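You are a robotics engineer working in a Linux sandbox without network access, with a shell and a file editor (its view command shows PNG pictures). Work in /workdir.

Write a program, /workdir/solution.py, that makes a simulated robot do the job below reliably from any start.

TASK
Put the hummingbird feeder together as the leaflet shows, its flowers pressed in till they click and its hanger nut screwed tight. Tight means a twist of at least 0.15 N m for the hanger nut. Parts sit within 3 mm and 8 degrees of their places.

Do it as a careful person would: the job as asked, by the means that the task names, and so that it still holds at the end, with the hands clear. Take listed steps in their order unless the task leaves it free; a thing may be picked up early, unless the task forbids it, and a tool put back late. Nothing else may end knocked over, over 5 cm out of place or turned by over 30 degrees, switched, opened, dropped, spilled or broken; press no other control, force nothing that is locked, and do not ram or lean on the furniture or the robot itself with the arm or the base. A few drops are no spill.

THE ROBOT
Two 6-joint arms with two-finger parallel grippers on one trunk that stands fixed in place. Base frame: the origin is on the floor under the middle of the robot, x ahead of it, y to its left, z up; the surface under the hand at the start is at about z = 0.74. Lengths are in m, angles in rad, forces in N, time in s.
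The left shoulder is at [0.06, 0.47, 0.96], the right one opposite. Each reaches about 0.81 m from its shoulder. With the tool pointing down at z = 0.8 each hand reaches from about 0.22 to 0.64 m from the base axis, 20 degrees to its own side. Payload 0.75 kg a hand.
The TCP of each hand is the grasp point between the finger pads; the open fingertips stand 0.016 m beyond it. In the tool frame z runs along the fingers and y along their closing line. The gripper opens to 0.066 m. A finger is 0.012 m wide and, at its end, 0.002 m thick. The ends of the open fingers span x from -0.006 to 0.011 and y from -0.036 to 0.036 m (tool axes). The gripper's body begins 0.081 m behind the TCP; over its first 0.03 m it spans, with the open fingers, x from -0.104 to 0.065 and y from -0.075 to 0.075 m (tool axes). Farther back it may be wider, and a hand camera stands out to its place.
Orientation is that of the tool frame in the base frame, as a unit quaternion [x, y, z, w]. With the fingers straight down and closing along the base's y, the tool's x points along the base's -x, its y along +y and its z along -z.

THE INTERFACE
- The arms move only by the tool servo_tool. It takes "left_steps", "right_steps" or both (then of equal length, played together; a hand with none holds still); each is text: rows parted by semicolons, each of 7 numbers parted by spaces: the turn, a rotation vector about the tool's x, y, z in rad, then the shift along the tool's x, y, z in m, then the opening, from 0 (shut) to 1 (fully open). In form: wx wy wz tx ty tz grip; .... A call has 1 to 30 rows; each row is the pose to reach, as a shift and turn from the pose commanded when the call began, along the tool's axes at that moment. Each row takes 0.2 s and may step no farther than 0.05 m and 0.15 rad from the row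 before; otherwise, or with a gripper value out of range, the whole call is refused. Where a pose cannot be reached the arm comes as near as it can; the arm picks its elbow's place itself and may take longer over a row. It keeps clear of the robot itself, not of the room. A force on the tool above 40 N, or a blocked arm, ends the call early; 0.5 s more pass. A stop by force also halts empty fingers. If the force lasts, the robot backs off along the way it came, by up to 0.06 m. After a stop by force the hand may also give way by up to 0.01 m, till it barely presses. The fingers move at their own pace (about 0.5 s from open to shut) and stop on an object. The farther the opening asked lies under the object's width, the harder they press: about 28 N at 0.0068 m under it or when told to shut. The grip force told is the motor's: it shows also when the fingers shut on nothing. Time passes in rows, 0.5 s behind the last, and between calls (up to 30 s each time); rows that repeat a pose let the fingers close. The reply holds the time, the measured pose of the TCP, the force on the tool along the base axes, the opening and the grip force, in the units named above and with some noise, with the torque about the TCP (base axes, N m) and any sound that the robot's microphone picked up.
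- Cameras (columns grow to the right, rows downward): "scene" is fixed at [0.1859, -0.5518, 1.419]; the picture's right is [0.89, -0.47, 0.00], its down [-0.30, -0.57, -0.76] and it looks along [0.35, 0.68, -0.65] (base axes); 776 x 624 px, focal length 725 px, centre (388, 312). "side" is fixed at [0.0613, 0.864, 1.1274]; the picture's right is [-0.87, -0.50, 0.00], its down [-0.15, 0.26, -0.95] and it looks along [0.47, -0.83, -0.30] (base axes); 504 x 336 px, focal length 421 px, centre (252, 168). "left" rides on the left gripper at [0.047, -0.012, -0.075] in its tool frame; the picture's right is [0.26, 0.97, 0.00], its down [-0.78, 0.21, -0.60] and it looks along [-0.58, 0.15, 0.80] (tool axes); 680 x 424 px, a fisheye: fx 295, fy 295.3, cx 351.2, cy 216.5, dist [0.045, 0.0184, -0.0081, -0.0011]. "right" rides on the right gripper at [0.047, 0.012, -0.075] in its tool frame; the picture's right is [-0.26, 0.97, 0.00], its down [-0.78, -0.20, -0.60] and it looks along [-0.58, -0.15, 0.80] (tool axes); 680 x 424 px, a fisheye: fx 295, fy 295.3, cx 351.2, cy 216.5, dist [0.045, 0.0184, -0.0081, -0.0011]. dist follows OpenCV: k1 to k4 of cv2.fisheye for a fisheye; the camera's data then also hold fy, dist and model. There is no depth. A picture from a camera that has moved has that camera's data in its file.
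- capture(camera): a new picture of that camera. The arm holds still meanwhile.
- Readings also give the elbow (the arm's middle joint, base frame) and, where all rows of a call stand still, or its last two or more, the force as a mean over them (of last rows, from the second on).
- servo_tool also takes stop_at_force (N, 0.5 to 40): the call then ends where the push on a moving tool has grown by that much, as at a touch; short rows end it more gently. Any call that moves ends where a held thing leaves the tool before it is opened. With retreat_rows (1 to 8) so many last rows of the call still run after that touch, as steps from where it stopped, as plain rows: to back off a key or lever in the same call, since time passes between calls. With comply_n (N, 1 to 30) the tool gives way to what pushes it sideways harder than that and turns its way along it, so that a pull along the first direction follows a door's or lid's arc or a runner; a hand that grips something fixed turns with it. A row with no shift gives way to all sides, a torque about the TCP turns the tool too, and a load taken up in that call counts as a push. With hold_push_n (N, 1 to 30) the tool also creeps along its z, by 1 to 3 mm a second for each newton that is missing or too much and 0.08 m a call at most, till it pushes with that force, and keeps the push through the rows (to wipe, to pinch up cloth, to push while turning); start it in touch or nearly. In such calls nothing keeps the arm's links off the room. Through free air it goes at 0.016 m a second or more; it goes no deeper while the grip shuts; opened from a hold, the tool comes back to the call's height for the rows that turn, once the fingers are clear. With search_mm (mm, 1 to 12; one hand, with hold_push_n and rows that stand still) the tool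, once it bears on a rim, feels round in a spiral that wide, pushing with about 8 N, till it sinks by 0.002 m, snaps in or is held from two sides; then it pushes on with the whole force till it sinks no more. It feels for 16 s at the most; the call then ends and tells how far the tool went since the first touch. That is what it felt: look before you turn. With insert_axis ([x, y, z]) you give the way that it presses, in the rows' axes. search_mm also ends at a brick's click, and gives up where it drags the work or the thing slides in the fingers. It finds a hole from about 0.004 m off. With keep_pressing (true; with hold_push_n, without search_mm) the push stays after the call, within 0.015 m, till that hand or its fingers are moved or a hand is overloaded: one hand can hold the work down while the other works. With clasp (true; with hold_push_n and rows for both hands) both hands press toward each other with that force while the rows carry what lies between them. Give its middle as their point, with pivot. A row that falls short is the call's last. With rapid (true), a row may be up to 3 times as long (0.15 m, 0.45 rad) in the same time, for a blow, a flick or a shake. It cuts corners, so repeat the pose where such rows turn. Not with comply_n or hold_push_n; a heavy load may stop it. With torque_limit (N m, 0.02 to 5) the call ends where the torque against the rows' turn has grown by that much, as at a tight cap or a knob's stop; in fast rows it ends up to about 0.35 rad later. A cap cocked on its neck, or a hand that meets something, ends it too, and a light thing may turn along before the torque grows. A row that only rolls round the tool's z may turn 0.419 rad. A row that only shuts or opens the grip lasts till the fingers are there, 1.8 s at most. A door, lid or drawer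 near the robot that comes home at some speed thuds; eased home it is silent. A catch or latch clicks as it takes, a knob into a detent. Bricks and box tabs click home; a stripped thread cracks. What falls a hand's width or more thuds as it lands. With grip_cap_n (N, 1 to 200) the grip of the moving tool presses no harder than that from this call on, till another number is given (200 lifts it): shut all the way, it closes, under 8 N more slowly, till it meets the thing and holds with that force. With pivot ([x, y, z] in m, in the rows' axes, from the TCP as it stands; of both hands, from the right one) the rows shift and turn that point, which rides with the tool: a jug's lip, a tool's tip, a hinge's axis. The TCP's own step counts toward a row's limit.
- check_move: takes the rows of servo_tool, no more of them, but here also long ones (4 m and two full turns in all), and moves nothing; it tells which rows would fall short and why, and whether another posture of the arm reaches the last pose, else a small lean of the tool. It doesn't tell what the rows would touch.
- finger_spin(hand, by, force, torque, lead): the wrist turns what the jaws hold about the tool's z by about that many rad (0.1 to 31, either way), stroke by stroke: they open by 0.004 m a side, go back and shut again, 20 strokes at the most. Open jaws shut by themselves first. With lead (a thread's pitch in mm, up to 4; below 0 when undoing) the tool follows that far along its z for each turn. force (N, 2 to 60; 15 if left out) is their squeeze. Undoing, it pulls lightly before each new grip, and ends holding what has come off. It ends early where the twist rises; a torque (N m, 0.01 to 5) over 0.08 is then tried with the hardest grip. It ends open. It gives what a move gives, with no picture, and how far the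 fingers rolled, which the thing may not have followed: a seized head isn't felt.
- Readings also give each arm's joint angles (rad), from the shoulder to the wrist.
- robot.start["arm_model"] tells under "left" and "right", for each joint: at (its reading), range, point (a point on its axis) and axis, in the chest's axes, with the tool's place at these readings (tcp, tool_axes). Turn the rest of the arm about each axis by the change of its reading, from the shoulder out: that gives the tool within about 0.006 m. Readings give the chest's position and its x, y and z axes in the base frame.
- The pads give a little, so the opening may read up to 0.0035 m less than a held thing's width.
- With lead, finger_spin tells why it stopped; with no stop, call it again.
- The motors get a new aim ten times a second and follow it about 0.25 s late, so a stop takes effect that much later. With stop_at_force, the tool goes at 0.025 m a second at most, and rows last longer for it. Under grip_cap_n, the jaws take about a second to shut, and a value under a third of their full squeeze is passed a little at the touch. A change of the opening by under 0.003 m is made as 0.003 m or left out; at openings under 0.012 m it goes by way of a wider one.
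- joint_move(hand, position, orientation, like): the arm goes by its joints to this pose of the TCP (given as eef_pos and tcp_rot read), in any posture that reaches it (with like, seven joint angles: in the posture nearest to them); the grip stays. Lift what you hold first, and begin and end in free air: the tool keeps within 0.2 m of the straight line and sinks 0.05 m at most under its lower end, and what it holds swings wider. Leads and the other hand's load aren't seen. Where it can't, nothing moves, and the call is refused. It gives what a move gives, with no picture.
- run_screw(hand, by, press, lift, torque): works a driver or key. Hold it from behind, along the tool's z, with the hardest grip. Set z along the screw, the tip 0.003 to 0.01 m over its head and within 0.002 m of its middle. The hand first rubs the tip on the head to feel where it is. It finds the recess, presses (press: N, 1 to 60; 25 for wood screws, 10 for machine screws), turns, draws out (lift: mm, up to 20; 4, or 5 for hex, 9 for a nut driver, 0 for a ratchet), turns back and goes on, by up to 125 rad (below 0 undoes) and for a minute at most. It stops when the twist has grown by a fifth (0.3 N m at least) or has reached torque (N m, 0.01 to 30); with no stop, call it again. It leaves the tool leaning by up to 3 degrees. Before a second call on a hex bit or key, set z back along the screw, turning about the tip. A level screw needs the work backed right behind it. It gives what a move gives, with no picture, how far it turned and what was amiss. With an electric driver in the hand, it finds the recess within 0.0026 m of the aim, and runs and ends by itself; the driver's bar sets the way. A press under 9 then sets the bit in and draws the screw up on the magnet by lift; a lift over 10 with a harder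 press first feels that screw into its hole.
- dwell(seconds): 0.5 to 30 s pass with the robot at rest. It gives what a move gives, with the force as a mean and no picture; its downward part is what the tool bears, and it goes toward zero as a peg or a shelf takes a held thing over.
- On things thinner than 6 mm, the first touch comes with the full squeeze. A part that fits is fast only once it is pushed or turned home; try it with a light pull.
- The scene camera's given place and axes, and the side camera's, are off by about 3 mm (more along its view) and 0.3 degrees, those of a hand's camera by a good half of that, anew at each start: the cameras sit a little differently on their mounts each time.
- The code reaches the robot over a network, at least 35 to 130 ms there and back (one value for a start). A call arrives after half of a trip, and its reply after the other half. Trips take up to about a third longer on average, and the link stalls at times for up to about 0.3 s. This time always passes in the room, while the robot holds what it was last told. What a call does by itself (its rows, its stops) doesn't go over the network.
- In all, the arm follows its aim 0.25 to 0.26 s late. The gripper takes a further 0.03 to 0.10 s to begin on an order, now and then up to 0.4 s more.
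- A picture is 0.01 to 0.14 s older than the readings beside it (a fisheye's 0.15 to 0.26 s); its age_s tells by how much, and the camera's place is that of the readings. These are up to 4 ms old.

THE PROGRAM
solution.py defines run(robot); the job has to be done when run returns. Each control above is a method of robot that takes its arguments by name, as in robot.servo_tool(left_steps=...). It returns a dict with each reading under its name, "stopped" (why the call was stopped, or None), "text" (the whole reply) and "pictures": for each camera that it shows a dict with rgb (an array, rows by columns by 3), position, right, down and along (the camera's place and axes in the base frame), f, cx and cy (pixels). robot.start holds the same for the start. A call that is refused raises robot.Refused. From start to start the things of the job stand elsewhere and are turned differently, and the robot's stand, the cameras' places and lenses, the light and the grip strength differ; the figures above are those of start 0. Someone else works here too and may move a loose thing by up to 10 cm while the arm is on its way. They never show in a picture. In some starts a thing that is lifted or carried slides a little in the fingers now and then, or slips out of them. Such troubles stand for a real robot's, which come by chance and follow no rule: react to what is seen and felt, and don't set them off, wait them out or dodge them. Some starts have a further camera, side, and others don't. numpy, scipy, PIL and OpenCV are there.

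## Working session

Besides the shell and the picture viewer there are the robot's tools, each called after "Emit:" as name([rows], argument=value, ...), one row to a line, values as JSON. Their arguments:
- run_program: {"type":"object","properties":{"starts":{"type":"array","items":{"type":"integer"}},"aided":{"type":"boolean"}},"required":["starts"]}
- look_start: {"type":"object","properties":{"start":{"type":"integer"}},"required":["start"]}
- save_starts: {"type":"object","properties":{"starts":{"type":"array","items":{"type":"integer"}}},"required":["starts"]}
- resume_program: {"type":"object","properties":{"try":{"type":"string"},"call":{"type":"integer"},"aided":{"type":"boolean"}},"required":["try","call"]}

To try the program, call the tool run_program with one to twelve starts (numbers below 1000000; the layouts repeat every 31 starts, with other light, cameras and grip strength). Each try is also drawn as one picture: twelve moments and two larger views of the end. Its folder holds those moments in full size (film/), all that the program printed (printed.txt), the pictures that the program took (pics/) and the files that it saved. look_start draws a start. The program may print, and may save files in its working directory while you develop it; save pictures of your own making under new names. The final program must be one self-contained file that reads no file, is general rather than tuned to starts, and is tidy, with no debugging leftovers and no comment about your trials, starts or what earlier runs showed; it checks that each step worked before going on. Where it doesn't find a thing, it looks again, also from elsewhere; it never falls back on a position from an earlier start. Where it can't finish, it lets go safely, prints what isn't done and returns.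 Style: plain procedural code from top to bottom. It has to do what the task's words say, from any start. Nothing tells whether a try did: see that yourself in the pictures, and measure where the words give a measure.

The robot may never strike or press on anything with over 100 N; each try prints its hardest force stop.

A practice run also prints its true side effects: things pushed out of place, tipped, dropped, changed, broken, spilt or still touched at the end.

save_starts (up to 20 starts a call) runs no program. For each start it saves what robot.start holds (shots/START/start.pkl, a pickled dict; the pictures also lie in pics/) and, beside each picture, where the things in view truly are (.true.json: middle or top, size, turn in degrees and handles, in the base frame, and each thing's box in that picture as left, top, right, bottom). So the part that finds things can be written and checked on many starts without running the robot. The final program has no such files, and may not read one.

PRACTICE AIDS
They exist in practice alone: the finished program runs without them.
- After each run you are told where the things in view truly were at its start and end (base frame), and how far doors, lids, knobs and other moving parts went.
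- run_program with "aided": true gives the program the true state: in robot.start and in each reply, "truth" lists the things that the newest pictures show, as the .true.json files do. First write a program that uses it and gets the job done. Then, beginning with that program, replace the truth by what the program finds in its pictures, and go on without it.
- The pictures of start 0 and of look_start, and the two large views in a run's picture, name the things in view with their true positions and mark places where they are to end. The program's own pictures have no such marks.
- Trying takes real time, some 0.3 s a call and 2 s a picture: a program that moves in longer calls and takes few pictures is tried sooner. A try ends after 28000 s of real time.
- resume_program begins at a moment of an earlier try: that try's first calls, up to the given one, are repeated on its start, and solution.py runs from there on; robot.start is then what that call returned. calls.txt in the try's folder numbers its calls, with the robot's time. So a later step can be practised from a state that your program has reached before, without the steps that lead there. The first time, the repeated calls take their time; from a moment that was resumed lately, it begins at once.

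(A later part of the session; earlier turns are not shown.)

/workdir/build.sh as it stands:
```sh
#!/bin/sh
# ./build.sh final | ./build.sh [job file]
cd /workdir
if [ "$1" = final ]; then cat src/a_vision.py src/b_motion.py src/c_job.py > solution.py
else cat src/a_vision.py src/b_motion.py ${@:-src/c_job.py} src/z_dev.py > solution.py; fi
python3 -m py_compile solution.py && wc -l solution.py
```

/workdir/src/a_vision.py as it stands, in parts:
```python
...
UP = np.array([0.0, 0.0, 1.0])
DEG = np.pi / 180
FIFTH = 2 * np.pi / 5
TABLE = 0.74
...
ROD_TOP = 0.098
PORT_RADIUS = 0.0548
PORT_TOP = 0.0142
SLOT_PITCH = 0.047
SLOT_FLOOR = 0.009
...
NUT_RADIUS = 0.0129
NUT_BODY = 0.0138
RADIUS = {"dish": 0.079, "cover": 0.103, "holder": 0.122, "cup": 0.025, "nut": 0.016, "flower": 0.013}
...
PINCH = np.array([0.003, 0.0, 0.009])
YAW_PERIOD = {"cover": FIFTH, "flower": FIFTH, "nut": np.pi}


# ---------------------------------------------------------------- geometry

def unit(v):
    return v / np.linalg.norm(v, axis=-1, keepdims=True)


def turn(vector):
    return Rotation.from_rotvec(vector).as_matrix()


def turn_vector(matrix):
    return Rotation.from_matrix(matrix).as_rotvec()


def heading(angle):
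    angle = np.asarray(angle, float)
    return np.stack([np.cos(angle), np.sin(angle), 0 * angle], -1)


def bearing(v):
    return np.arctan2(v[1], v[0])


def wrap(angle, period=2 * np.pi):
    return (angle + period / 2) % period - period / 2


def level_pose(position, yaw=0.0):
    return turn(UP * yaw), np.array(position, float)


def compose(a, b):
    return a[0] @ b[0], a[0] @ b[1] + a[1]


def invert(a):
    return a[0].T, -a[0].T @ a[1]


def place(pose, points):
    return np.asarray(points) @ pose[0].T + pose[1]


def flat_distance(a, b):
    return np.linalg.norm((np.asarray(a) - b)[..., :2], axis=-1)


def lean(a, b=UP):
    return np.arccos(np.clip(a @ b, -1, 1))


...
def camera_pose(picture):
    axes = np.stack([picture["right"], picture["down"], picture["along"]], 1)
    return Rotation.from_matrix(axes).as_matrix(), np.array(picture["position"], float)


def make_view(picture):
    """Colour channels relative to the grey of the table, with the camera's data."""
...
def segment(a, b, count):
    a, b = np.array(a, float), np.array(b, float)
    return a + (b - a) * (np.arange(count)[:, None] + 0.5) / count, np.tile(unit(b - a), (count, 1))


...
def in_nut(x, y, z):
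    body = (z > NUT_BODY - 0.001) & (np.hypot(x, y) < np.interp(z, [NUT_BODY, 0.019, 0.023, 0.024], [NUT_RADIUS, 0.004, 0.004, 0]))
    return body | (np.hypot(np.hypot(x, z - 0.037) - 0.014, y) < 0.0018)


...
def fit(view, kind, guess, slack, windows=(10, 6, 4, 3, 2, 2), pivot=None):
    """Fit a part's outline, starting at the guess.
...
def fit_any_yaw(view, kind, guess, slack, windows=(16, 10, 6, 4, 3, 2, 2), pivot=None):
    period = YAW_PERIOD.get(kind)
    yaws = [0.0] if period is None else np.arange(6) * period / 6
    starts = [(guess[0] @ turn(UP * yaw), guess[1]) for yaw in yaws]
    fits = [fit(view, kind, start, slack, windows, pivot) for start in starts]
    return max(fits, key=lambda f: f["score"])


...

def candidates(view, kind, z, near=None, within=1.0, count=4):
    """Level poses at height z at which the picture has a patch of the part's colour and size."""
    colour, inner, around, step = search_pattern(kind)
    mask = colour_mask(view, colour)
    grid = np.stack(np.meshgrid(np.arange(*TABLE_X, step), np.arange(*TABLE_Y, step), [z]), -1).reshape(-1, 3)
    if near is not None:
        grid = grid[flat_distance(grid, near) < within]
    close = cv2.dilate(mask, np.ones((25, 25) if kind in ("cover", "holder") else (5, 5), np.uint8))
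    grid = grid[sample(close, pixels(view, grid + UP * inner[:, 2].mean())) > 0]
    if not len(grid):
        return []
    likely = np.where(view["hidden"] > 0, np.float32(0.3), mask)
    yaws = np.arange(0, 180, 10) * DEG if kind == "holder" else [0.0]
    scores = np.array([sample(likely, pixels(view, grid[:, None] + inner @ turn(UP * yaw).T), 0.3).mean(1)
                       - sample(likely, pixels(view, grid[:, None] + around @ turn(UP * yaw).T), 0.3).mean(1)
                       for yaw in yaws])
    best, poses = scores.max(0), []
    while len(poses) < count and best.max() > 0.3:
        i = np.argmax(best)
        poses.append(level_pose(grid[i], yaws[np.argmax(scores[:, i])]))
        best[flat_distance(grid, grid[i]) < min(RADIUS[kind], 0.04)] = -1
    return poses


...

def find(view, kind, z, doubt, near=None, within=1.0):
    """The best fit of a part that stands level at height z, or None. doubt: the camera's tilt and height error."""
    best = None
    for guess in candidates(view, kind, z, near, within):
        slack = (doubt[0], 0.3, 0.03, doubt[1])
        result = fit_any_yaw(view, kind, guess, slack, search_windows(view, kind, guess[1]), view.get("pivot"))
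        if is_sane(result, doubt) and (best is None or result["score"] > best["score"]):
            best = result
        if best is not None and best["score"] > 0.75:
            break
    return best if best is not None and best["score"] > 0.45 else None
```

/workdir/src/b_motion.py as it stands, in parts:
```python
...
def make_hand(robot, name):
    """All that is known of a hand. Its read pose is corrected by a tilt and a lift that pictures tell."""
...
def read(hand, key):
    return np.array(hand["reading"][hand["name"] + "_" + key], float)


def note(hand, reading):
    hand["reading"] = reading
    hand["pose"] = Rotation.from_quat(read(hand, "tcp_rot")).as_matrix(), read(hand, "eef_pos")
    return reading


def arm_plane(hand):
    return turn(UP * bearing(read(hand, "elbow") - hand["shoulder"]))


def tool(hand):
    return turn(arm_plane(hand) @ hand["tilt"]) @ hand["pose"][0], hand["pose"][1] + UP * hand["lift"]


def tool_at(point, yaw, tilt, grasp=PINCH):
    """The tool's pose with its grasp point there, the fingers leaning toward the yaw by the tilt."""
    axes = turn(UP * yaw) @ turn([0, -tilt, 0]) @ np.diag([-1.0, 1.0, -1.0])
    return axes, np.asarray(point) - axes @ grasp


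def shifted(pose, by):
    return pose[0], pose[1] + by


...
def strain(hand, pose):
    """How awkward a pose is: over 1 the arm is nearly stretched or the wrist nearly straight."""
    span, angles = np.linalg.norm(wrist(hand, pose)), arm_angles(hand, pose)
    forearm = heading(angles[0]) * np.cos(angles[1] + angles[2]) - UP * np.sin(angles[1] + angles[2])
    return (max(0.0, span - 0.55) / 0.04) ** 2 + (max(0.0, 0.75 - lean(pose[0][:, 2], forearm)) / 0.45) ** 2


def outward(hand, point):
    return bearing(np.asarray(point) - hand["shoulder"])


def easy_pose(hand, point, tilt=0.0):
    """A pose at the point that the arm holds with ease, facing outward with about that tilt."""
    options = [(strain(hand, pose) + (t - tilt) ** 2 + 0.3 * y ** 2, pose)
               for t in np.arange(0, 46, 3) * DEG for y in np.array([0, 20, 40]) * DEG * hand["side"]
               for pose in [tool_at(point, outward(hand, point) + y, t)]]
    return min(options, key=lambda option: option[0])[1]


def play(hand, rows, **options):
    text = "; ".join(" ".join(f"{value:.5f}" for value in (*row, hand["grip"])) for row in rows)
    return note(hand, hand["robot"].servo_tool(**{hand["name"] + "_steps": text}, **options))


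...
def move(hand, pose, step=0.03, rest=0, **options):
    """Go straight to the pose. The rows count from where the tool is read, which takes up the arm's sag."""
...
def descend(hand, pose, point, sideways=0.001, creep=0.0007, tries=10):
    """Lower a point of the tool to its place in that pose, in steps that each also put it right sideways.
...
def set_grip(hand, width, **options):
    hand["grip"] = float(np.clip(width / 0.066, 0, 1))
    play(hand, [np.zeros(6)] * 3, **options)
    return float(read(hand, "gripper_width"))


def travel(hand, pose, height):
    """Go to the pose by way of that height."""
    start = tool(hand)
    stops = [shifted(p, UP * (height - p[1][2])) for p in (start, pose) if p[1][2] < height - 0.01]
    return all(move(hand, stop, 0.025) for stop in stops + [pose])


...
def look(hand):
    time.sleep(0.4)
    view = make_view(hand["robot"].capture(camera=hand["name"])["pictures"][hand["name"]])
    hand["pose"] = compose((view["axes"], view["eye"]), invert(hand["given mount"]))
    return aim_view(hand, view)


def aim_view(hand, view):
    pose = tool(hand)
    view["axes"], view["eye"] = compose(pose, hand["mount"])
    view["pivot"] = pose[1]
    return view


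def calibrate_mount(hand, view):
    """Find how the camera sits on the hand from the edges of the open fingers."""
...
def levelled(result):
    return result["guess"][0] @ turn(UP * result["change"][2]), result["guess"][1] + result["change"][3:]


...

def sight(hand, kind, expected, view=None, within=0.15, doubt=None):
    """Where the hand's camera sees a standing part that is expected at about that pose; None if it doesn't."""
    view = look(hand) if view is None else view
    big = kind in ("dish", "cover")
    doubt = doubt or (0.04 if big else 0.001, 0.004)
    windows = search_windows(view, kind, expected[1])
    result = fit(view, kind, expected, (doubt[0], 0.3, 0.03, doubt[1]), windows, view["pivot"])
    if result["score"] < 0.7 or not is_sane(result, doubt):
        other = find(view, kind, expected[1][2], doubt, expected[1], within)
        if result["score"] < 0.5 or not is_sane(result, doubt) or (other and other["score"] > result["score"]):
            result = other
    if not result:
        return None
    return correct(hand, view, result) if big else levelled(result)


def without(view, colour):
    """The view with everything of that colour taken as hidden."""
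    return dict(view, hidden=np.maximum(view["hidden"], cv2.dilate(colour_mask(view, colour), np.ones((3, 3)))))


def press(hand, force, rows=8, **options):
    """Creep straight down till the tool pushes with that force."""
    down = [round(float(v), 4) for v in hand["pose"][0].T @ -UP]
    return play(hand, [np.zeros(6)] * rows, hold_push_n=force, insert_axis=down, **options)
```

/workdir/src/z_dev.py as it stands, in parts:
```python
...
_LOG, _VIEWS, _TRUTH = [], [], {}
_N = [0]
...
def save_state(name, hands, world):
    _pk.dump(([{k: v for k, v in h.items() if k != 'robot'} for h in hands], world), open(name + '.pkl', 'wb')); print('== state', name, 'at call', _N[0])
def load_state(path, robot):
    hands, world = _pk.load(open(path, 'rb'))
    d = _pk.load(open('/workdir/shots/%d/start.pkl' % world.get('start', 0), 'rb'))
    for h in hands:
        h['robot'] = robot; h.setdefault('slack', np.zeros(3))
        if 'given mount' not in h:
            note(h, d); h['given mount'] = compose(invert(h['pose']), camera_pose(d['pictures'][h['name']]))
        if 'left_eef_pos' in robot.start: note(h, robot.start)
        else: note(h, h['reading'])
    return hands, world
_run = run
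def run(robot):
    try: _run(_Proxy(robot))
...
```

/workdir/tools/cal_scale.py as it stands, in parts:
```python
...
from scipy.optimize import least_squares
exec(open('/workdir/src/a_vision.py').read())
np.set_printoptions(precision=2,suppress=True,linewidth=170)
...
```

```bash
cd /workdir && python3 - <<'EOF'
s=open('src/a_vision.py').read()
s=s.replace('NUT_BODY = 0.0138','NUT_BODY = 0.016').replace('[NUT_BODY, 0.019, 0.023, 0.024]','[NUT_BODY, 0.02, 0.023, 0.024]')
s=s.replace('''def candidates(view, kind, z, near=None, within=1.0, count=4):
    """Level poses at height z at which the picture has a patch of the part's colour and size."""''','''def candidates(view, kind, z, near, within, avoid):
    """Level poses at height z at which the picture has a patch of the part's colour and size."""''')
s=s.replace('''    if near is not None:
        grid = grid[flat_distance(grid, near) < within]
''','''    grid = grid[flat_distance(grid, near) < within]
    for centre, radius in avoid:
        grid = grid[flat_distance(grid, centre) > radius]
''')
s=s.replace('''    best, poses = scores.max(0), []
    while len(poses) < count and best.max() > 0.3:''','''    best, poses = scores.max(0), []
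    while len(poses) < 5 and best.max() > 0.3:''')
s=s.replace('''        best[flat_distance(grid, grid[i]) < min(RADIUS[kind], 0.04)] = -1
    return poses
''','''        best[flat_distance(grid, grid[i]) < min(RADIUS[kind], 0.04)] = -1
    return sorted(poses, key=lambda pose: flat_distance(pose[1], near)) if kind == "flower" else poses
''')
s=s.replace('def find(view, kind, z, doubt, near=None, within=1.0):','def find(view, kind, z, doubt, near=np.zeros(3), within=2.0, avoid=()):').replace('candidates(view, kind, z, near, within):','candidates(view, kind, z, near, within, avoid):')
open('src/a_vision.py','w').write(s)
s=open('src/b_motion.py').read()
old=s[s.index('def easy_pose'):s.index('def play')]
s=s.replace(old,'''def view_pose(hand, point, distance=0.17):
    """An easy pose in which the fingers point at the point from that distance."""
    options = [(strain(hand, pose) + (tilt - 0.15) ** 2 + 0.3 * yaw ** 2, pose)
               for tilt in np.arange(0, 40, 3) * DEG for yaw in np.array([0, -20, -40]) * DEG * -hand["side"]
               for pose in [tool_at(point, outward(hand, point) + yaw, tilt, UP * distance / np.cos(tilt))]]
    return min(options, key=lambda option: option[0])[1]


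'''.replace('np.array([0, -20, -40]) * DEG * -hand["side"]','np.array([0, 20, 40]) * DEG * hand["side"]'))
s=s.replace('def sight(hand, kind, expected, view=None, within=0.15, doubt=None):','def sight(hand, kind, expected, view=None, within=0.14, avoid=()):').replace('    doubt = doubt or (0.04 if big else 0.001, 0.004)','    doubt = (0.04 if big else 0.001, 0.004)').replace('expected[1], within)','expected[1], within, avoid)')
open('src/b_motion.py','w').write(s)
EOF
cat > src/c_job.py <<'EOF'


def roll(hand, angle, step, **options):
    """Turn the tool about its own axis; a positive angle is clockwise from above."""
    count = int(abs(angle) / step) + 1
    return play(hand, [[0, 0, angle * min(k / count, 1), 0, 0, 0] for k in range(1, min(count + 1, 30) + 1)], **options)


def let_go(hand, opening):
    """Take the push off, so that the fingers don't drop, and open them."""
    press(hand, 1, 5)
    play(hand, [np.concatenate([np.zeros(3), hand["pose"][0].T @ UP * 0.003])])
    set_grip(hand, opening)


def rise(hand, by):
    return move(hand, shifted(tool(hand), UP * by), 0.012)


def park(hand):
    goal = tool_at([0.28, 0.42 * hand["side"], 1.0], 0.0, 0.0)
    if np.linalg.norm(tool(hand)[1] - goal[1]) > 0.04:
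        travel(hand, goal, CLEAR)


def choose_hand(hands, point):
    """The hand that is nearer to the point. The other one gets out of the way."""
    near, far = sorted(hands, key=lambda hand: flat_distance(point, hand["shoulder"]))
    park(far)
    return near


# ---------------------------------------------------------------- finding the parts

def foot_height(world, kind):
    return TABLE + {"flower": SLOT_FLOOR, "cover": COVER_SEAT * world["covered"]}.get(kind, 0.0)


def look_alikes(world, kind):
    """Places where a patch of that part's colour is something else."""
    return [(world["cover"][1], RADIUS["cover"])] if kind in ("flower", "cup", "nut") and "cover" in world else []


def guesses(hands, world, kind):
    """Where the part may stand: where it was last seen, then what the fixed camera shows, then what the hands find."""
    z, avoid = foot_height(world, kind), look_alikes(world, kind)
    last = world.get(kind, level_pose([0.45, 0.0, z]))
    if kind in world:
        yield last
    scene = make_view(hands[0]["robot"].capture(camera="scene")["pictures"]["scene"])
    result = find(scene, kind, z, (0.002, 0.001), last[1], avoid=avoid)
    if result:
        yield levelled(result)
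    spots = [np.array([x, y, TABLE]) for x in (0.3, 0.45, 0.6) for y in (-0.3, -0.1, 0.1, 0.35)]
    for spot in sorted(spots, key=lambda spot: flat_distance(spot, last[1])):
        hand = choose_hand(hands, spot)
        travel(hand, view_pose(hand, spot, 0.22), CLEAR)
        result = find(look(hand), kind, z, (0.02, 0.005), last[1], avoid=avoid)
        if result:
            yield levelled(result)


def locate(hands, world, kind):
    """Bring a hand over a standing part. Gives the hand and the part's pose as that hand sees it."""
    z = foot_height(world, kind)
    for guess in guesses(hands, world, kind):
        hand, pose = None, guess
        for _ in range(3):
            aim = pose[1] * [1, 1, 0] + UP * z
            hand = choose_hand(hands, aim)
            hand["grip"] = 1.0
            travel(hand, view_pose(hand, aim), CLEAR)
            pose = sight(hand, kind, (pose[0], aim), avoid=look_alikes(world, kind))
            if pose is None:
                break
            if flat_distance(pose[1], aim) < 0.06:
                world[kind] = pose[0], pose[1] * [1, 1, 0] + UP * z
                return hand, pose
    raise Unfinished(f"the {kind} was not found standing on the table")


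def survey(hands, world):
    """Calibrate both hand cameras and get a first idea of where the parts are."""
    for hand in hands:
        travel(hand, tool_at([0.33, 0.02 + 0.24 * hand["side"], 0.99], 0.0, 0.0), CLEAR)
        calibrate_mount(hand, look(hand))
    scene = make_view(hands[0]["robot"].capture(camera="scene")["pictures"]["scene"])
    for kind in ("cover", "dish", "holder", "cup", "nut"):
        result = find(scene, kind, TABLE, (0.002, 0.001), avoid=look_alikes(world, kind))
        if result:
            world[kind] = levelled(result)
    locate(hands, world, "holder")
    ends = place(world["holder"], [[k * SLOT_PITCH, 0, SLOT_FLOOR] for k in (-2, 2)])
    world["flower"] = level_pose(max(ends, key=lambda end: end[1]))


def choose_site(hands, world):
    """A free place for the feeder that both hands reach with ease."""
    grid = np.stack(np.meshgrid(np.arange(0.30, 0.46, 0.005), np.arange(-0.01, 0.25, 0.005), [TABLE]), -1).reshape(-1, 3)
    things = [*place(world["holder"], segment([-0.11, 0, 0], [0.11, 0, 0], 12)[0])]
    things += [world[kind][1] for kind in ("cup", "nut") if kind in world]
    room = flat_distance(grid[:, None], np.array(things)).min(1)
    if "cover" in world:
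        room = np.minimum(room, flat_distance(grid, world["cover"][1]) - 0.06)
    return grid[np.argmin(flat_distance(grid, hands[1]["shoulder"]) + 5 * np.maximum(0, 0.15 - room))]


# ---------------------------------------------------------------- picking up and putting down

def is_holding(hand):
    return hand["grip"] == 0 and read(hand, "gripper_width") > 0.002


def plan_grasp(hand, kind, part, target):
    """The tool's axes for a grasp that is easy both at the part and at its target."""
    options = []
    for tilt in np.arange(0, 41, 2.5) * DEG:
        there = min(strain(hand, tool_at(target, outward(hand, target) + yaw, tilt)) for yaw in (0.5, 0.9))
        for yaw in np.arange(-60, 61, 10) * DEG:
            pose = tool_at(part[1] + UP * GRASP_HEIGHT[kind], outward(hand, part[1]) + yaw, tilt)
            cost = strain(hand, pose) + there + 4 * (tilt - GRASP_TILT[kind]) ** 2 + 0.2 * (yaw - 0.3 * hand["side"]) ** 2
            if kind == "nut":
                cost += 2 * max(0.0, abs(pose[0][:, 1] @ part[0][:, 0]) - 0.3) ** 2
            options.append((cost, pose[0]))
    return min(options, key=lambda option: option[0])[1]


def reach(hand, kind, part, axes):
    """Bring the open fingers round the part, looking at each step. Gives its pose, or None if it has gone."""
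    def grasp_pose(back):
        return axes, part[1] + UP * GRASP_HEIGHT[kind] - axes @ (PINCH + UP * back)

    hand["grip"] = OPENING[kind] / 0.066
    move(hand, grasp_pose(0.075), 0.02)
    for back in (0.028, 0.0, 0.0):
        seen = sight(hand, kind, part, within=0.02)
        if seen is None or flat_distance(seen[1], part[1]) > 0.025:
            return None
        part = seen
        if back:
            move(hand, grasp_pose(back), 0.015, 1)
        elif not descend(hand, grasp_pose(0.0), PINCH, 0.0015):
            return None
    return part


def refit(hand, kind, view=None):
    """Measure how the part lies in the fingers, in which it may have slid. Tells whether it was recognised."""
    view = look(hand) if view is None else view
    shape = "free flower" if kind == "flower" else kind
    now = tool(hand)
    guess, pivot = compose(now, hand["held"]), place(now, PINCH)
    best = fit(view, shape, guess, (0.03, 0.1, 0.003, 0.002), (10, 6, 4, 3, 2, 2), pivot)
    if best["score"] < 0.6:
        for angle in (0.0, -0.2, 0.2):
            swing = turn(now[0][:, 1] * angle)
            start = swing @ guess[0], pivot + swing @ (guess[1] - pivot)
            other = fit(view, shape, start, (0.12, 0.2, 0.008, 0.008), (22, 16, 10, 6, 4, 3, 2, 2), pivot)
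            best = other if other["score"] > best["score"] + 0.08 else best
    if best["score"] > 0.4:
        hand["held"] = compose(invert(now), best["pose"])
    return best["score"] > 0.4


def pick(hands, world, kind, target):
    """Find the part and lift it. Gives the hand that holds it."""
    for _ in range(5):
        hand, part = locate(hands, world, kind)
        part = reach(hand, kind, part, plan_grasp(hand, kind, part, target))
        if part is not None:
            hand["held"] = compose(invert(tool(hand)), part)
            hand["held"][1][1] -= place(hand["held"], UP * GRASP_HEIGHT[kind])[1]
            width = set_grip(hand, 0.0)
            if abs(width - WIDTH[kind]) < 0.15 * WIDTH[kind] + 0.002:
                rise(hand, 0.035)
                if is_holding(hand):
                    refit(hand, kind)
                    return hand
            set_grip(hand, OPENING[kind])
        move(hand, shifted(tool(hand), tool(hand)[0][:, 2] * -0.05), 0.015)
    raise Unfinished(f"the {kind} could not be picked up")


def held_pose(hand):
    return compose(tool(hand), hand["held"])


def holding_at(hand, position, yaw):
    """The tool's pose that has the held part level at that position."""
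    return compose(level_pose(position, yaw), invert(hand["held"]))


def plan_yaw(hand, position, yaws=np.arange(0, 360, 10) * DEG):
    """Of the part's possible yaws at that position, the one that is easiest for the arm."""
    def cost(yaw):
        pose = holding_at(hand, position, yaw)
        return strain(hand, pose) + 0.3 * wrap(bearing(-pose[0][:, 0]) - outward(hand, position) - 0.4 * hand["side"]) ** 2
    return min(yaws, key=cost)


def carry(hand, position, yaw, clearance):
    """Take the held part to the position, with its foot that far over the table on the way."""
    pose = holding_at(hand, position, yaw)
    travel(hand, pose, TABLE + clearance + pose[1][2] - position[2])
    return is_holding(hand)


def sink(hand, force=3):
    """Let the held part creep down till it rests. Gives the height of its foot."""
    for _ in range(8):
        before = hand["pose"][1][2]
        press(hand, force, 10)
        if before - hand["pose"][1][2] < 0.006 or not is_holding(hand):
            break
    return held_pose(hand)[1][2]


def put_down(hand, position, clearance):
    yaw = plan_yaw(hand, position)
    if carry(hand, position + UP * 0.02, yaw, clearance):
        descend(hand, holding_at(hand, position + UP * 0.008, yaw), hand["held"][1], 0.004)
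        sink(hand)
    let_go(hand, 0.066)
    rise(hand, 0.05)


def lower_onto(hand, seat, yaw, touch):
    """Lower the held part to just over the height at which it would touch if it missed, then let it sink.

    Tells whether it has gone in.
    """
    above = seat + UP * (touch + 0.003)
    descend(hand, holding_at(hand, above, yaw), hand["held"][1], 0.0008)
    height = sink(hand) - seat[2]
    return is_holding(hand) and -0.008 < height < min(0.6 * touch, 0.012)


def misses(hand, size):
    """Sideways offsets for one try after the other."""
    return np.array([[0, 0, 0], [0, 0, 0], [1, 0, 0], [-1, 0, 0], [0, 1, 0], [0, -1, 0]]) @ arm_plane(hand).T * size


# ---------------------------------------------------------------- the steps of the leaflet

def bring_dish(hands, world):
    """Stand the dish where both hands can work on it."""
    for _ in range(4):
        site = choose_site(hands, world)
        if "dish" in world and flat_distance(world["dish"][1], site) < 0.02:
            hand, dish = locate(hands, world, "dish")
            if flat_distance(dish[1], site) < 0.025:
                return
        hand = pick(hands, world, "dish", site + UP * GRASP_HEIGHT["dish"])
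        put_down(hand, site, 0.06)
        world["dish"] = level_pose(site)
    raise Unfinished("the dish could not be brought within reach")


def fit_cover(hands, world):
    """The cover hides the rod from the hand that holds it. So that hand sights the rod beforehand, from the
    very pose it will come back to, and the other hand watches that the dish stays where it is."""
    left, right = hands
    for _ in range(4):
        bring_dish(hands, world)
        touch = ROD_TOP - COVER_SEAT - 0.0067
        park(right)
        facing = outward(left, world["dish"][1]) + 0.4
        travel(left, tool_at(world["dish"][1] + UP * 0.135, facing, 0.0), CLEAR)
        dish = sight(left, "dish", world["dish"])
        if dish is None:
            continue
        sighted = left["tilt"], left["lift"]
        seat = dish[1] + UP * COVER_SEAT
        hand = pick(hands, world, "cover", seat + UP * 0.1)
        source = world["cover"][1]
        hand["tilt"], hand["lift"] = sighted
        yaw = min(np.arange(0, 360, 2) * DEG, key=lambda yaw: abs(wrap(bearing(-holding_at(hand, seat, yaw)[0][:, 0]) - facing)))
        if not carry(hand, seat + UP * (touch + 0.045), yaw, 0.13):
            continue
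        side = heading(outward(right, seat) + 0.25)
        travel(right, tool_at(dish[1] - 0.2 * side + UP * 0.18, bearing(side), 0.3), CLEAR)
        watched = sight(right, "dish", dish)
        park(right)
        if watched is not None and flat_distance(watched[1], dish[1]) < 0.025:
            for offset in misses(hand, 0.005)[1:]:
                refit(hand, "cover")
                if lower_onto(hand, seat + offset, yaw, touch):
                    world["cover"], world["covered"] = level_pose(seat, yaw), True
                    let_go(hand, 0.066)
                    rise(hand, 0.075)
                    return
                if not is_holding(hand):
                    break
                move(hand, holding_at(hand, seat + UP * (touch + 0.025), yaw), 0.01)
        if is_holding(hand):
            put_down(hand, source, 0.13)
    raise Unfinished("the cover is not on the rod")


def seat_of(world, kind, port):
    """The position of a seated part's foot, and the yaws that it may have there."""
    cover = world["cover"]
    if kind == "flower":
        yaws = bearing(cover[0][:, 0]) + np.arange(5) * FIFTH
        return place(cover, heading(port * FIFTH) * PORT_RADIUS + UP * SEAT[kind]), yaws
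    return cover[1] + UP * SEAT[kind], np.arange(0, 360, 10) * DEG


def see_feeder(hand, world, view):
    """Update the cover's pose from the view, keeping its ports' numbers."""
    cover = sight(hand, "cover", world["cover"], without(view, "yellow"))
    if cover is not None:
        before = bearing(world["cover"][0][:, 0])
        world["cover"] = level_pose(cover[1], before + wrap(bearing(cover[0][:, 0]) - before, FIFTH))
        aim_view(hand, view)
    return cover is not None


def insert(hand, world, kind, port=0):
    """Bring the held part to its place on the cover and let it sink in. Tells whether it went in."""
    touch = TOUCH[kind] - SEAT[kind]
    seat, yaws = seat_of(world, kind, port)
    yaw = plan_yaw(hand, seat, yaws)
    heights = [TABLE + 0.13 - seat[2], touch + 0.025]
    for offset in misses(hand, 0.0025):
        for height in heights:
            seat, yaws = seat_of(world, kind, port)
            yaw = min(yaws, key=lambda other: abs(wrap(other - yaw)))
            if not carry(hand, seat + UP * height, yaw, 0.13 if flat_distance(held_pose(hand)[1], seat) > 0.03 else 0.0):
                return False
            view = look(hand)
            if not see_feeder(hand, world, view):
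                return False
            refit(hand, kind, view)
        seat, yaws = seat_of(world, kind, port)
        yaw = min(yaws, key=lambda other: abs(wrap(other - yaw)))
        if lower_onto(hand, seat + offset, yaw, touch):
            return True
        heights = heights[-1:]
    return False


def fit_flowers(hands, world):
    ports = sorted(range(5), key=lambda port: -flat_distance(seat_of(world, "flower", port)[0], hands[1]["shoulder"]))
    for port in ports:
        for _ in range(3):
            hand = pick(hands, world, "flower", seat_of(world, "flower", port)[0] + UP * GRASP_HEIGHT["flower"])
            if insert(hand, world, "flower", port):
                break
            if is_holding(hand):
                raise Unfinished("a flower would not go into its port")
        else:
            raise Unfinished("a flower keeps slipping")
        clicked = any(has_clicked(press(hand, force, 10)) for force in (17, 22, 28))
        let_go(hand, OPENING["flower"])
        rise(hand, 0.04)
        if not clicked:
            raise Unfinished("a flower did not click")


def has_clicked(reply):
    return "snap" in reply["text"] or "click" in reply["text"]


def fit_on_rod(hands, world, kind):
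    for _ in range(3):
        hand = pick(hands, world, kind, seat_of(world, kind, 0)[0] + UP * GRASP_HEIGHT[kind])
        if insert(hand, world, kind):
            let_go(hand, 0.066 if kind == "cup" else 0.045)
            rise(hand, 0.06)
            return
        if is_holding(hand):
            break
    raise Unfinished(f"the {kind} is not on the rod")


def screw_nut(hands, world):
    """Run the nut down in half turns, then tighten it while pushing the feeder onto the table."""
    hand = choose_hand(hands, world["cover"][1])
    grasp = UP * 0.0195
    facing = outward(hand, world["cover"][1])
    nut = level_pose(seat_of(world, "nut", 0)[0])
    hand["grip"] = 0.045 / 0.066
    travel(hand, tool_at(nut[1] + UP * 0.06, facing, 0.0, grasp), CLEAR + 0.03)
    view = look(hand)
    see_feeder(hand, world, view)
    nut = levelled(fit_any_yaw(view, "nut", level_pose(seat_of(world, "nut", 0)[0]), (0.001, 0.3, 0.003, 0.003)))
    yaw = facing + wrap(bearing(nut[0][:, 0]) - facing - 0.5, np.pi) + 0.5
    move(hand, tool_at(nut[1] + UP * 0.055, yaw, 0.0, grasp))
    descend(hand, tool_at(nut[1], yaw, 0.0, grasp), grasp, 0.0015)
    for stroke in range(30):
        result = fit(look(hand), "nut", nut, (0.001, 0.3, 0.004, 0.002), (14, 10, 6, 4, 3, 2, 2))
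        if result["score"] > 0.4:
            nut = levelled(result)
        goal = tool_at(nut[1], yaw, 0.0, grasp)
        for _ in range(2):
            if np.linalg.norm(tool(hand)[1] - goal[1]) > 0.0017:
                move(hand, goal, 0.005, 1)
        set_grip(hand, 0.0)
        hand["held"] = compose(invert(tool(hand)), nut)
        hand["held"][1][1] = 0.0
        angle = wrap(yaw - facing) + np.pi / 2
        if stroke < 10:
            reply = roll(hand, angle, 0.35, hold_push_n=2, torque_limit=0.25)
        else:
            press(hand, 22, 6)
            reply = roll(hand, angle, 0.11, hold_push_n=22, torque_limit=0.25)
        nut = held_pose(hand)
        let_go(hand, 0.042)
        if stroke >= 10 and reply["stopped"]:
            rise(hand, 0.07)
            return
        yaw = facing + np.pi / 2
        roll(hand, wrap(bearing(-tool(hand)[0][:, 0]) - facing) - np.pi / 2, 0.35)
    raise Unfinished("the nut is not tight")


def run(robot):
    hands = [make_hand(robot, name) for name in ("left", "right")]
    world = {"covered": False}
    try:
        survey(hands, world)
        fit_cover(hands, world)
        fit_flowers(hands, world)
        fit_on_rod(hands, world, "cup")
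        fit_on_rod(hands, world, "nut")
        screw_nut(hands, world)
        print("The feeder is put together.")
    except Unfinished as trouble:
        print("Not done:", trouble)
    for hand in hands:
        park(hand)
EOF
python3 - <<'EOF'
s=open('/workdir/src/a_vision.py').read()
s=s.replace('''YAW_PERIOD = {"cover": FIFTH, "flower": FIFTH, "nut": np.pi}
''','''YAW_PERIOD = {"cover": FIFTH, "flower": FIFTH, "nut": np.pi}
CLEAR = 0.90
COVER_SEAT = 0.027
SEAT = {"flower": 0.006, "cup": 0.030, "nut": 0.064}
TOUCH = {"flower": PORT_TOP, "cup": ROD_TOP - COVER_SEAT, "nut": ROD_TOP - COVER_SEAT}
GRASP_HEIGHT = {"dish": 0.075, "cover": 0.024, "flower": 0.021, "cup": 0.017, "nut": 0.011}
GRASP_TILT = {"dish": 0.0, "cover": 0.0, "flower": 0.15, "cup": 0.15, "nut": 0.1}
OPENING = {"dish": 0.066, "cover": 0.066, "flower": 0.042, "cup": 0.066, "nut": 0.06}
WIDTH = {"dish": 0.005, "cover": 0.030, "flower": 0.023, "cup": 0.047, "nut": 0.026}


class Unfinished(Exception):
    """A step of the job could not be done."""
''')
open('/workdir/src/a_vision.py','w').write(s)
s=open('/workdir/src/z_dev.py').read()
s=s.replace('''_run = run
''','''_NAMES = {'dish': 'feeder dish', 'cover': 'feeder cover', 'cup': 'ant moat cup', 'nut': 'hanger nut', 'flower': 'flower port', 'holder': 'flower holder'}
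_KIND = [None]
def _true(kind, near):
    ts = sorted(_TRUTH.get(_NAMES[kind], []), key=lambda t: np.linalg.norm(np.array(t['centre']) - near))
    return ts[0] if ts else None
def _tstr(kind, near):
    t = _true(kind, near)
    return 'true none' if not t else 'true %s tilt%s' % (np.array([*t['centre'][:2], t['foot_top_z'][0]]) * 1e3, t['tilt'])
def _wrap(name, after, before=None):
    if name not in globals(): return
    f = globals()[name]
    def g(*a, **k):
        if before: before(*a, **k)
        r = f(*a, **k); after(r, *a, **k); return r
    globals()[name] = g
def _score(kind):
    return ' '.join('%.2f' % f['score'] for f in _VIEWS[-1]['fits'].values() if f['kind'].endswith(kind))
def _rel(hand, kind, seat):
    """estimated and true offset of the held part from its seat, in the arm's plane"""
    p = held_pose(hand); A = arm_plane(hand); t = _true(kind, p[1]); c = _true('dish' if kind == 'cover' else 'cover', seat)
    s = 'est %s tilt %.1f' % ((p[1] - seat) @ A * 1e3, lean(p[0][:, 2]) / DEG)
    if t and c:
        q = np.array(c['centre'])
        if kind == 'flower': q = min(q + heading((c['yaw'] - 18) * DEG + np.arange(5) * FIFTH) * PORT_RADIUS, key=lambda x: flat_distance(x, t['centre']))
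        d = np.array(t['centre']) - q; d[2] = t['foot_top_z'][0] - seat[2]
        s += ' true %s tilt %s ERR %s %s' % (d @ A * 1e3, t['tilt'], kind, (p[1] - seat - d) @ A * 1e3)
    return s
_wrap('locate', lambda r, hands, world, kind: print('#%d locate %s %s %s sc %s %s' % (_N[0], kind, r[0]['name'], r[1][1] * 1e3, _score(kind), _tstr(kind, r[1][1]))))
_wrap('reach', lambda r, hand, kind, part, axes: print('#%d  reach %s tilt %.0f %s sc %s' % (_N[0], kind, lean(-axes[:, 2]) / DEG, 'FAILED' if r is None else place(invert(tool(hand)), r[1] + UP * GRASP_HEIGHT[kind]) * 1e3, _score(kind))))
def _refit_before(hand, kind, view=None): hand['dev held'] = hand['held']; _KIND[0] = kind
_wrap('refit', lambda r, hand, kind, view=None: print('#%d  refit %s w%.1f %s d%s rot%s sc %s / cover %s' % (_N[0], kind, read(hand, 'gripper_width') * 1e3, r, (hand['held'][1] - hand['dev held'][1]) * 1e3, turn_vector(hand['held'][0] @ hand['dev held'][0].T) / DEG, _score(kind), _score('cover'))), _refit_before)
_wrap('lower_onto', lambda r, hand, seat, yaw, touch: print('#%d  lowered %s %s end %s' % (_N[0], _KIND[0], r, (held_pose(hand)[1] - seat) @ arm_plane(hand) * 1e3)), lambda hand, seat, yaw, touch: print('#%d  hover %s' % (_N[0], _rel(hand, _KIND[0], seat))))
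def _roll_after(r, hand, angle, step, **o):
    if o: print('#%d  roll %.2f j7 %.2f z%.1f Fz %.1f Tz %.2f w%.1f sc %s %s yaw %s' % (_N[0], angle, read(hand, 'joint angles')[6], tool(hand)[1][2] * 1e3, read(hand, 'contact_force')[2], read(hand, 'torque')[2], read(hand, 'gripper_width') * 1e3, _score('nut'), _tstr('nut', tool(hand)[1]), [(_true(k, 0) or {}).get('yaw') for k in ('nut', 'cover')]))
_wrap('roll', _roll_after)
for _n in ('survey', 'fit_cover', 'fit_flowers', 'fit_on_rod', 'screw_nut'):
    _wrap(_n, lambda r, hands, world, *a, _n=_n: (world.__setitem__('dev stage', _n + ''.join(a)), save_state(_n + ''.join(a), hands, world)))
_run = run
''')
s=s.replace('''    d = _pk.load(open('/workdir/shots/%d/start.pkl' % world.get('start', 0), 'rb'))
''','').replace('''        if 'given mount' not in h:
            note(h, d); h['given mount'] = compose(invert(h['pose']), camera_pose(d['pictures'][h['name']]))
''','')
open('/workdir/src/z_dev.py','w').write(s)
EOF
./build.sh
```

```text
1151 solution.py
```

Emit:
run_program(starts=[0], aided=true)

```text
start 0: the program ran to its end; ended at 360 s after 265 calls; force stops 0; side effects: hb flower is still touched; picture: runs/020_start0/film.png
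truly, at the start (base frame, m): feeder dish middle [0.535, 0.095, 0.789], turned -121.0 degrees; feeder cover middle [0.42, 0.371, 0.755], turned -109.0 degrees; ant moat cup middle [0.571, -0.108, 0.754], turned -122.0 degrees; flower port middle [0.483, -0.061, 0.761], turned -92.0 degrees; flower port middle [0.481, -0.108, 0.761], turned -92.0 degrees; flower port middle [0.479, -0.155, 0.761], turned -92.0 degrees; flower port middle [0.477, -0.202, 0.761], turned -92.0 degrees; flower port middle [0.475, -0.249, 0.761], turned -92.0 degrees; hanger nut middle [0.583, -0.219, 0.766], turned -119.0 degrees; flower holder middle [0.479, -0.155, 0.749], turned -92.0 degrees
truly, at the end (base frame, m): feeder dish middle [0.3, -0.018, 0.789], turned -128.0 degrees; feeder cover middle [0.3, -0.019, 0.782], turned -151.0 degrees; ant moat cup middle [0.571, -0.108, 0.754], turned -122.0 degrees; flower port middle [0.336, 0.021, 0.784], turned -79.0 degrees; flower port middle [0.273, 0.028, 0.784], turned -83.0 degrees; flower port middle [0.349, -0.041, 0.784], turned -81.0 degrees; flower port middle [0.247, -0.029, 0.784], turned -82.0 degrees; flower port middle [0.284, -0.424, 0.991], turned -101.0 degrees; hanger nut middle [0.583, -0.219, 0.766], turned -119.0 degrees; flower holder middle [0.471, -0.167, 0.749], turned -92.0 degrees
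0.3  1.  -1.8] sc 0.68 / cover 
#158  refit flower w21.1 True d[-0.3  0.4  0.5] rot[-1.4  0.  -0.3] sc 0.69 / cover 0.75
#160  refit flower w21.1 True d[ 0.7  0.2 -0.9] rot[-0.4  0.4 -0.3] sc 0.71 / cover 0.57
#160  hover est [ 3.2  0.5 36.7] tilt 1.2 true [ 4.4  0.3 34. ] tilt 2 ERR flower [-1.2  0.2  2.7]
#165  lowered flower True end [-0.2 -0.   2.5]
   [166 servo_tool] heard: snap
#173 locate flower right [ 474.2 -213.6  748.7] sc 0.16 0.90 true [ 472. -211.  749.] tilt0
#181  reach flower tilt 8 [ 4.  -0.1  9.2] sc 0.77
#184  refit flower w22.6 True d[ 0.3  0.5 -0.1] rot[-2.4  1.8 -1.4] sc 0.76 / cover 
#187  refit flower w22.6 True d[ 0.2  0.4 -0.2] rot[-0.8  0.2 -0.8] sc 0.74 / cover 0.77
#189  refit flower w22.6 True d[ 0.2  0.1 -0.8] rot[-0.  -0.2  0.7] sc 0.72 / cover 0.63
#189  hover est [ 1.   2.  33.6] tilt 0.1 true [ 1.3 -1.8 30. ] tilt 4 ERR flower [-0.3  3.8  3.6]
#194  lowered flower False end [ 0.4  0.6 10. ]
#196  refit flower w22.6 True d[ 0.  -0.1 -0.1] rot[ 0.3 -0.1 -0.4] sc 0.69 / cover 0.60
#196  hover est [-2.2 -0.  25.1] tilt 1.2 true [-1.3 -3.6 21. ] tilt 4 ERR flower [-0.9  3.6  4.1]
#207  lowered flower False end [ 1.3  0.6 10.6]
#209  refit flower w22.6 True d[-0.1 -0.  -0.2] rot[-0.  -0.4  0.5] sc 0.76 / cover 0.59
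#209  hover est [-5.7  1.2 27.7] tilt 0.7 true [-1.8 -2.6 24. ] tilt 4 ERR flower [-4.   3.8  3.7]
#216  lowered flower False end [ 0.6 -0.6 11.1]
#218  refit flower w22.6 True d[0.1 0.1 0. ] rot[-0.2  0.1 -0.2] sc 0.73 / cover 0.63
#218  hover est [-0.2 -2.5 29.8] tilt 0.4 true [-0.5 -3.2 26. ] tilt 3 ERR flower [0.3 0.7 3.8]
#226  lowered flower True end [-0.1 -0.1  3.3]
   [227 servo_tool] heard: snap
#234 locate flower right [ 470.1 -261.3  750. ] sc 0.29 0.91 true [ 468. -259.  749.] tilt0
#241  reach flower tilt 8 [0.7 2.4 3.8] sc 0.74
#244  refit flower w20.7 True d[ 0.6 -0.  -0.8] rot[-1.4  1.5 -0.9] sc 0.65 / cover 
#247  refit flower w20.7 True d[ 0.3  0.4 -0.5] rot[-1.4  0.  -0.6] sc 0.62 / cover 0.66
#249  refit flower w20.7 True d[ 0.1 -0.  -0.3] rot[0.8 0.2 2. ] sc 0.66 / cover 0.53
#249  hover est [ 2.7 -0.1 33.9] tilt 0.1 true [ 4.2 -0.8 30. ] tilt 4 ERR flower [-1.5  0.6  3.9]
#253  lowered flower False end [1.6 0.6 9.2]
#255  refit flower w20.7 True d[ 0.1  0.1 -0.3] rot[-0.4 -0.2 -1.7] sc 0.70 / cover 0.54
#255  hover est [-2.3 -0.7 26.7] tilt 0.7 true [-1.  -1.3 24. ] tilt 4 ERR flower [-1.4  0.6  2.7]
#261  lowered flower False end [ 0.2 -0.4  9.1]
Not done: a flower would not go into its port
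```

```bash
cd /workdir; cat runs/020_start0/printed.txt | cut -c1-200 | head -70
```

```text
#8 locate holder right [ 475.1 -157.6  738.1] sc 0.65 true [ 479. -155.  740.] tilt0
== state survey at call 8
#14 locate dish left [536.9 101.9 740. ] sc 0.96 true [535.  95. 740.] tilt0
#23  reach dish tilt 15 [ 2.4 -1.3  8.4] sc 0.83
#26  refit dish w4.7 True d[-0.4  0.3 -0.5] rot[ 0.  0. -0.] sc 0.53 / cover 
#42 locate dish right [298.4 -18.9 740. ] sc 0.93 true [298. -15. 740.] tilt0
#50 locate cover left [421.5 372.1 740. ] sc 0.92 true [420. 371. 740.] tilt0
#59  reach cover tilt 0 [4.  1.5 5.7] sc 0.77
#62  refit cover w28.9 True d[-1.1  0.3 -0.2] rot[ 0.1 -0.6  0.3] sc 0.76 / cover 0.76
#68  refit cover w28.9 True d[ 0.  -0.1  0. ] rot[-0.   0.   0.1] sc 0.70 / cover 0.70
#68  hover est [ -0.7   2.6 103.3] tilt 2.2 true [-0.4  1.3 99. ] tilt 2 ERR cover [-0.3  1.2  4.3]
#75  lowered cover True end [3.4 1.7 0.3]
== state fit_cover at call 79
#83 locate flower right [478.3 -62.  747.1] sc 0.91 true [483. -61. 749.] tilt0
#91  reach flower tilt 10 [-0.7 -0.4  7.3] sc 0.71
#94  refit flower w21.5 True d[ 0.2  0.2 -0.3] rot[0.  1.7 7.7] sc 0.73 / cover 
#97  refit flower w21.5 True d[-0.1 -0.   0.2] rot[0.2 0.  0.4] sc 0.75 / cover 0.72
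#99  refit flower w21.5 True d[ 0.2  0.  -0.3] rot[0.1 0.1 0.2] sc 0.77 / cover 0.70
#99  hover est [ 2.5  3.1 37.4] tilt 0.7 true [ 2.1  3.1 36. ] tilt 3 ERR flower [ 0.4 -0.   1.4]
#106  lowered flower True end [1.3 0.2 1.2]
   [107 servo_tool] heard: snap
#114 locate flower right [ 479.5 -114.5  749. ] sc 0.05 0.28 0.93 true [ 478. -112.  749.] tilt0
#123  reach flower tilt 8 [2.8 1.  6.9] sc 0.77
#126  refit flower w21.5 True d[-1.   0.1 -0.6] rot[-1.9  0.5 -4.7] sc 0.64 / cover 
#129  refit flower w21.5 True d[ 0.   1.1 -0.3] rot[-3.5 -1.2 -1.1] sc 0.71 / cover 0.78
#131  refit flower w21.5 True d[ 0.6  0.  -1.4] rot[-0.1  0.2 -0.8] sc 0.71 / cover 0.72
#131  hover est [ 0.1 -0.4 34.1] tilt 0.0 true [ 1.2 -3.8 29. ] tilt 6 ERR flower [-1.2  3.4  5.1]
#137  lowered flower True end [-0.1  2.3  4. ]
   [138 servo_tool] heard: snap
#145 locate flower right [ 478.2 -164.7  749.3] sc 0.90 true [ 475. -163.  749.] tilt0
#152  reach flower tilt 8 [1.7 0.4 5.1] sc 0.74
#155  refit flower w21.1 True d[ 0.2 -0.2 -0.6] rot[-0.3  1.  -1.8] sc 0.68 / cover 
#158  refit flower w21.1 True d[-0.3  0.4  0.5] rot[-1.4  0.  -0.3] sc 0.69 / cover 0.75
#160  refit flower w21.1 True d[ 0.7  0.2 -0.9] rot[-0.4  0.4 -0.3] sc 0.71 / cover 0.57
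#160  hover est [ 3.2  0.5 36.7] tilt 1.2 true [ 4.4  0.3 34. ] tilt 2 ERR flower [-1.2  0.2  2.7]
#165  lowered flower True end [-0.2 -0.   2.5]
   [166 servo_tool] heard: snap
#173 locate flower right [ 474.2 -213.6  748.7] sc 0.16 0.90 true [ 472. -211.  749.] tilt0
#181  reach flower tilt 8 [ 4.  -0.1  9.2] sc 0.77
#184  refit flower w22.6 True d[ 0.3  0.5 -0.1] rot[-2.4  1.8 -1.4] sc 0.76 / cover 
#187  refit flower w22.6 True d[ 0.2  0.4 -0.2] rot[-0.8  0.2 -0.8] sc 0.74 / cover 0.77
#189  refit flower w22.6 True d[ 0.2  0.1 -0.8] rot[-0.  -0.2  0.7] sc 0.72 / cover 0.63
#189  hover est [ 1.   2.  33.6] tilt 0.1 true [ 1.3 -1.8 30. ] tilt 4 ERR flower [-0.3  3.8  3.6]
#194  lowered flower False end [ 0.4  0.6 10. ]
#196  refit flower w22.6 True d[ 0.  -0.1 -0.1] rot[ 0.3 -0.1 -0.4] sc 0.69 / cover 0.60
#196  hover est [-2.2 -0.  25.1] tilt 1.2 true [-1.3 -3.6 21. ] tilt 4 ERR flower [-0.9  3.6  4.1]
#207  lowered flower False end [ 1.3  0.6 10.6]
#209  refit flower w22.6 True d[-0.1 -0.  -0.2] rot[-0.  -0.4  0.5] sc 0.76 / cover 0.59
#209  hover est [-5.7  1.2 27.7] tilt 0.7 true [-1.8 -2.6 24. ] tilt 4 ERR flower [-4.   3.8  3.7]
#216  lowered flower False end [ 0.6 -0.6 11.1]
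#218  refit flower w22.6 True d[0.1 0.1 0. ] rot[-0.2  0.1 -0.2] sc 0.73 / cover 0.63
#218  hover est [-0.2 -2.5 29.8] tilt 0.4 true [-0.5 -3.2 26. ] tilt 3 ERR flower [0.3 0.7 3.8]
#226  lowered flower True end [-0.1 -0.1  3.3]
   [227 servo_tool] heard: snap
#234 locate flower right [ 470.1 -261.3  750. ] sc 0.29 0.91 true [ 468. -259.  749.] tilt0
#241  reach flower tilt 8 [0.7 2.4 3.8] sc 0.74
#244  refit flower w20.7 True d[ 0.6 -0.  -0.8] rot[-1.4  1.5 -0.9] sc 0.65 / cover 
#247  refit flower w20.7 True d[ 0.3  0.4 -0.5] rot[-1.4  0.  -0.6] sc 0.62 / cover 0.66
#249  refit flower w20.7 True d[ 0.1 -0.  -0.3] rot[0.8 0.2 2. ] sc 0.66 / cover 0.53
#249  hover est [ 2.7 -0.1 33.9] tilt 0.1 true [ 4.2 -0.8 30. ] tilt 4 ERR flower [-1.5  0.6  3.9]
#253  lowered flower False end [1.6 0.6 9.2]
#255  refit flower w20.7 True d[ 0.1  0.1 -0.3] rot[-0.4 -0.2 -1.7] sc 0.70 / cover 0.54
#255  hover est [-2.3 -0.7 26.7] tilt 0.7 true [-1.  -1.3 24. ] tilt 4 ERR flower [-1.4  0.6  2.7]
#261  lowered flower False end [ 0.2 -0.4  9.1]
Not done: a flower would not go into its port
```

```bash
cd /workdir
tail -5 runs/020_start0/printed.txt | cut -c1-150; python3 tools/ov.py 020 view/g.png 2 1.1 - 99 131 189 218 249 255
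```

```text
#253  lowered flower False end [1.6 0.6 9.2]
#255  refit flower w20.7 True d[ 0.1  0.1 -0.3] rot[-0.4 -0.2 -1.7] sc 0.70 / cover 0.54
#255  hover est [-2.3 -0.7 26.7] tilt 0.7 true [-1.  -1.3 24. ] tilt 4 ERR flower [-1.4  0.6  2.7]
#261  lowered flower False end [ 0.2 -0.4  9.1]
Not done: a flower would not go into its port
```

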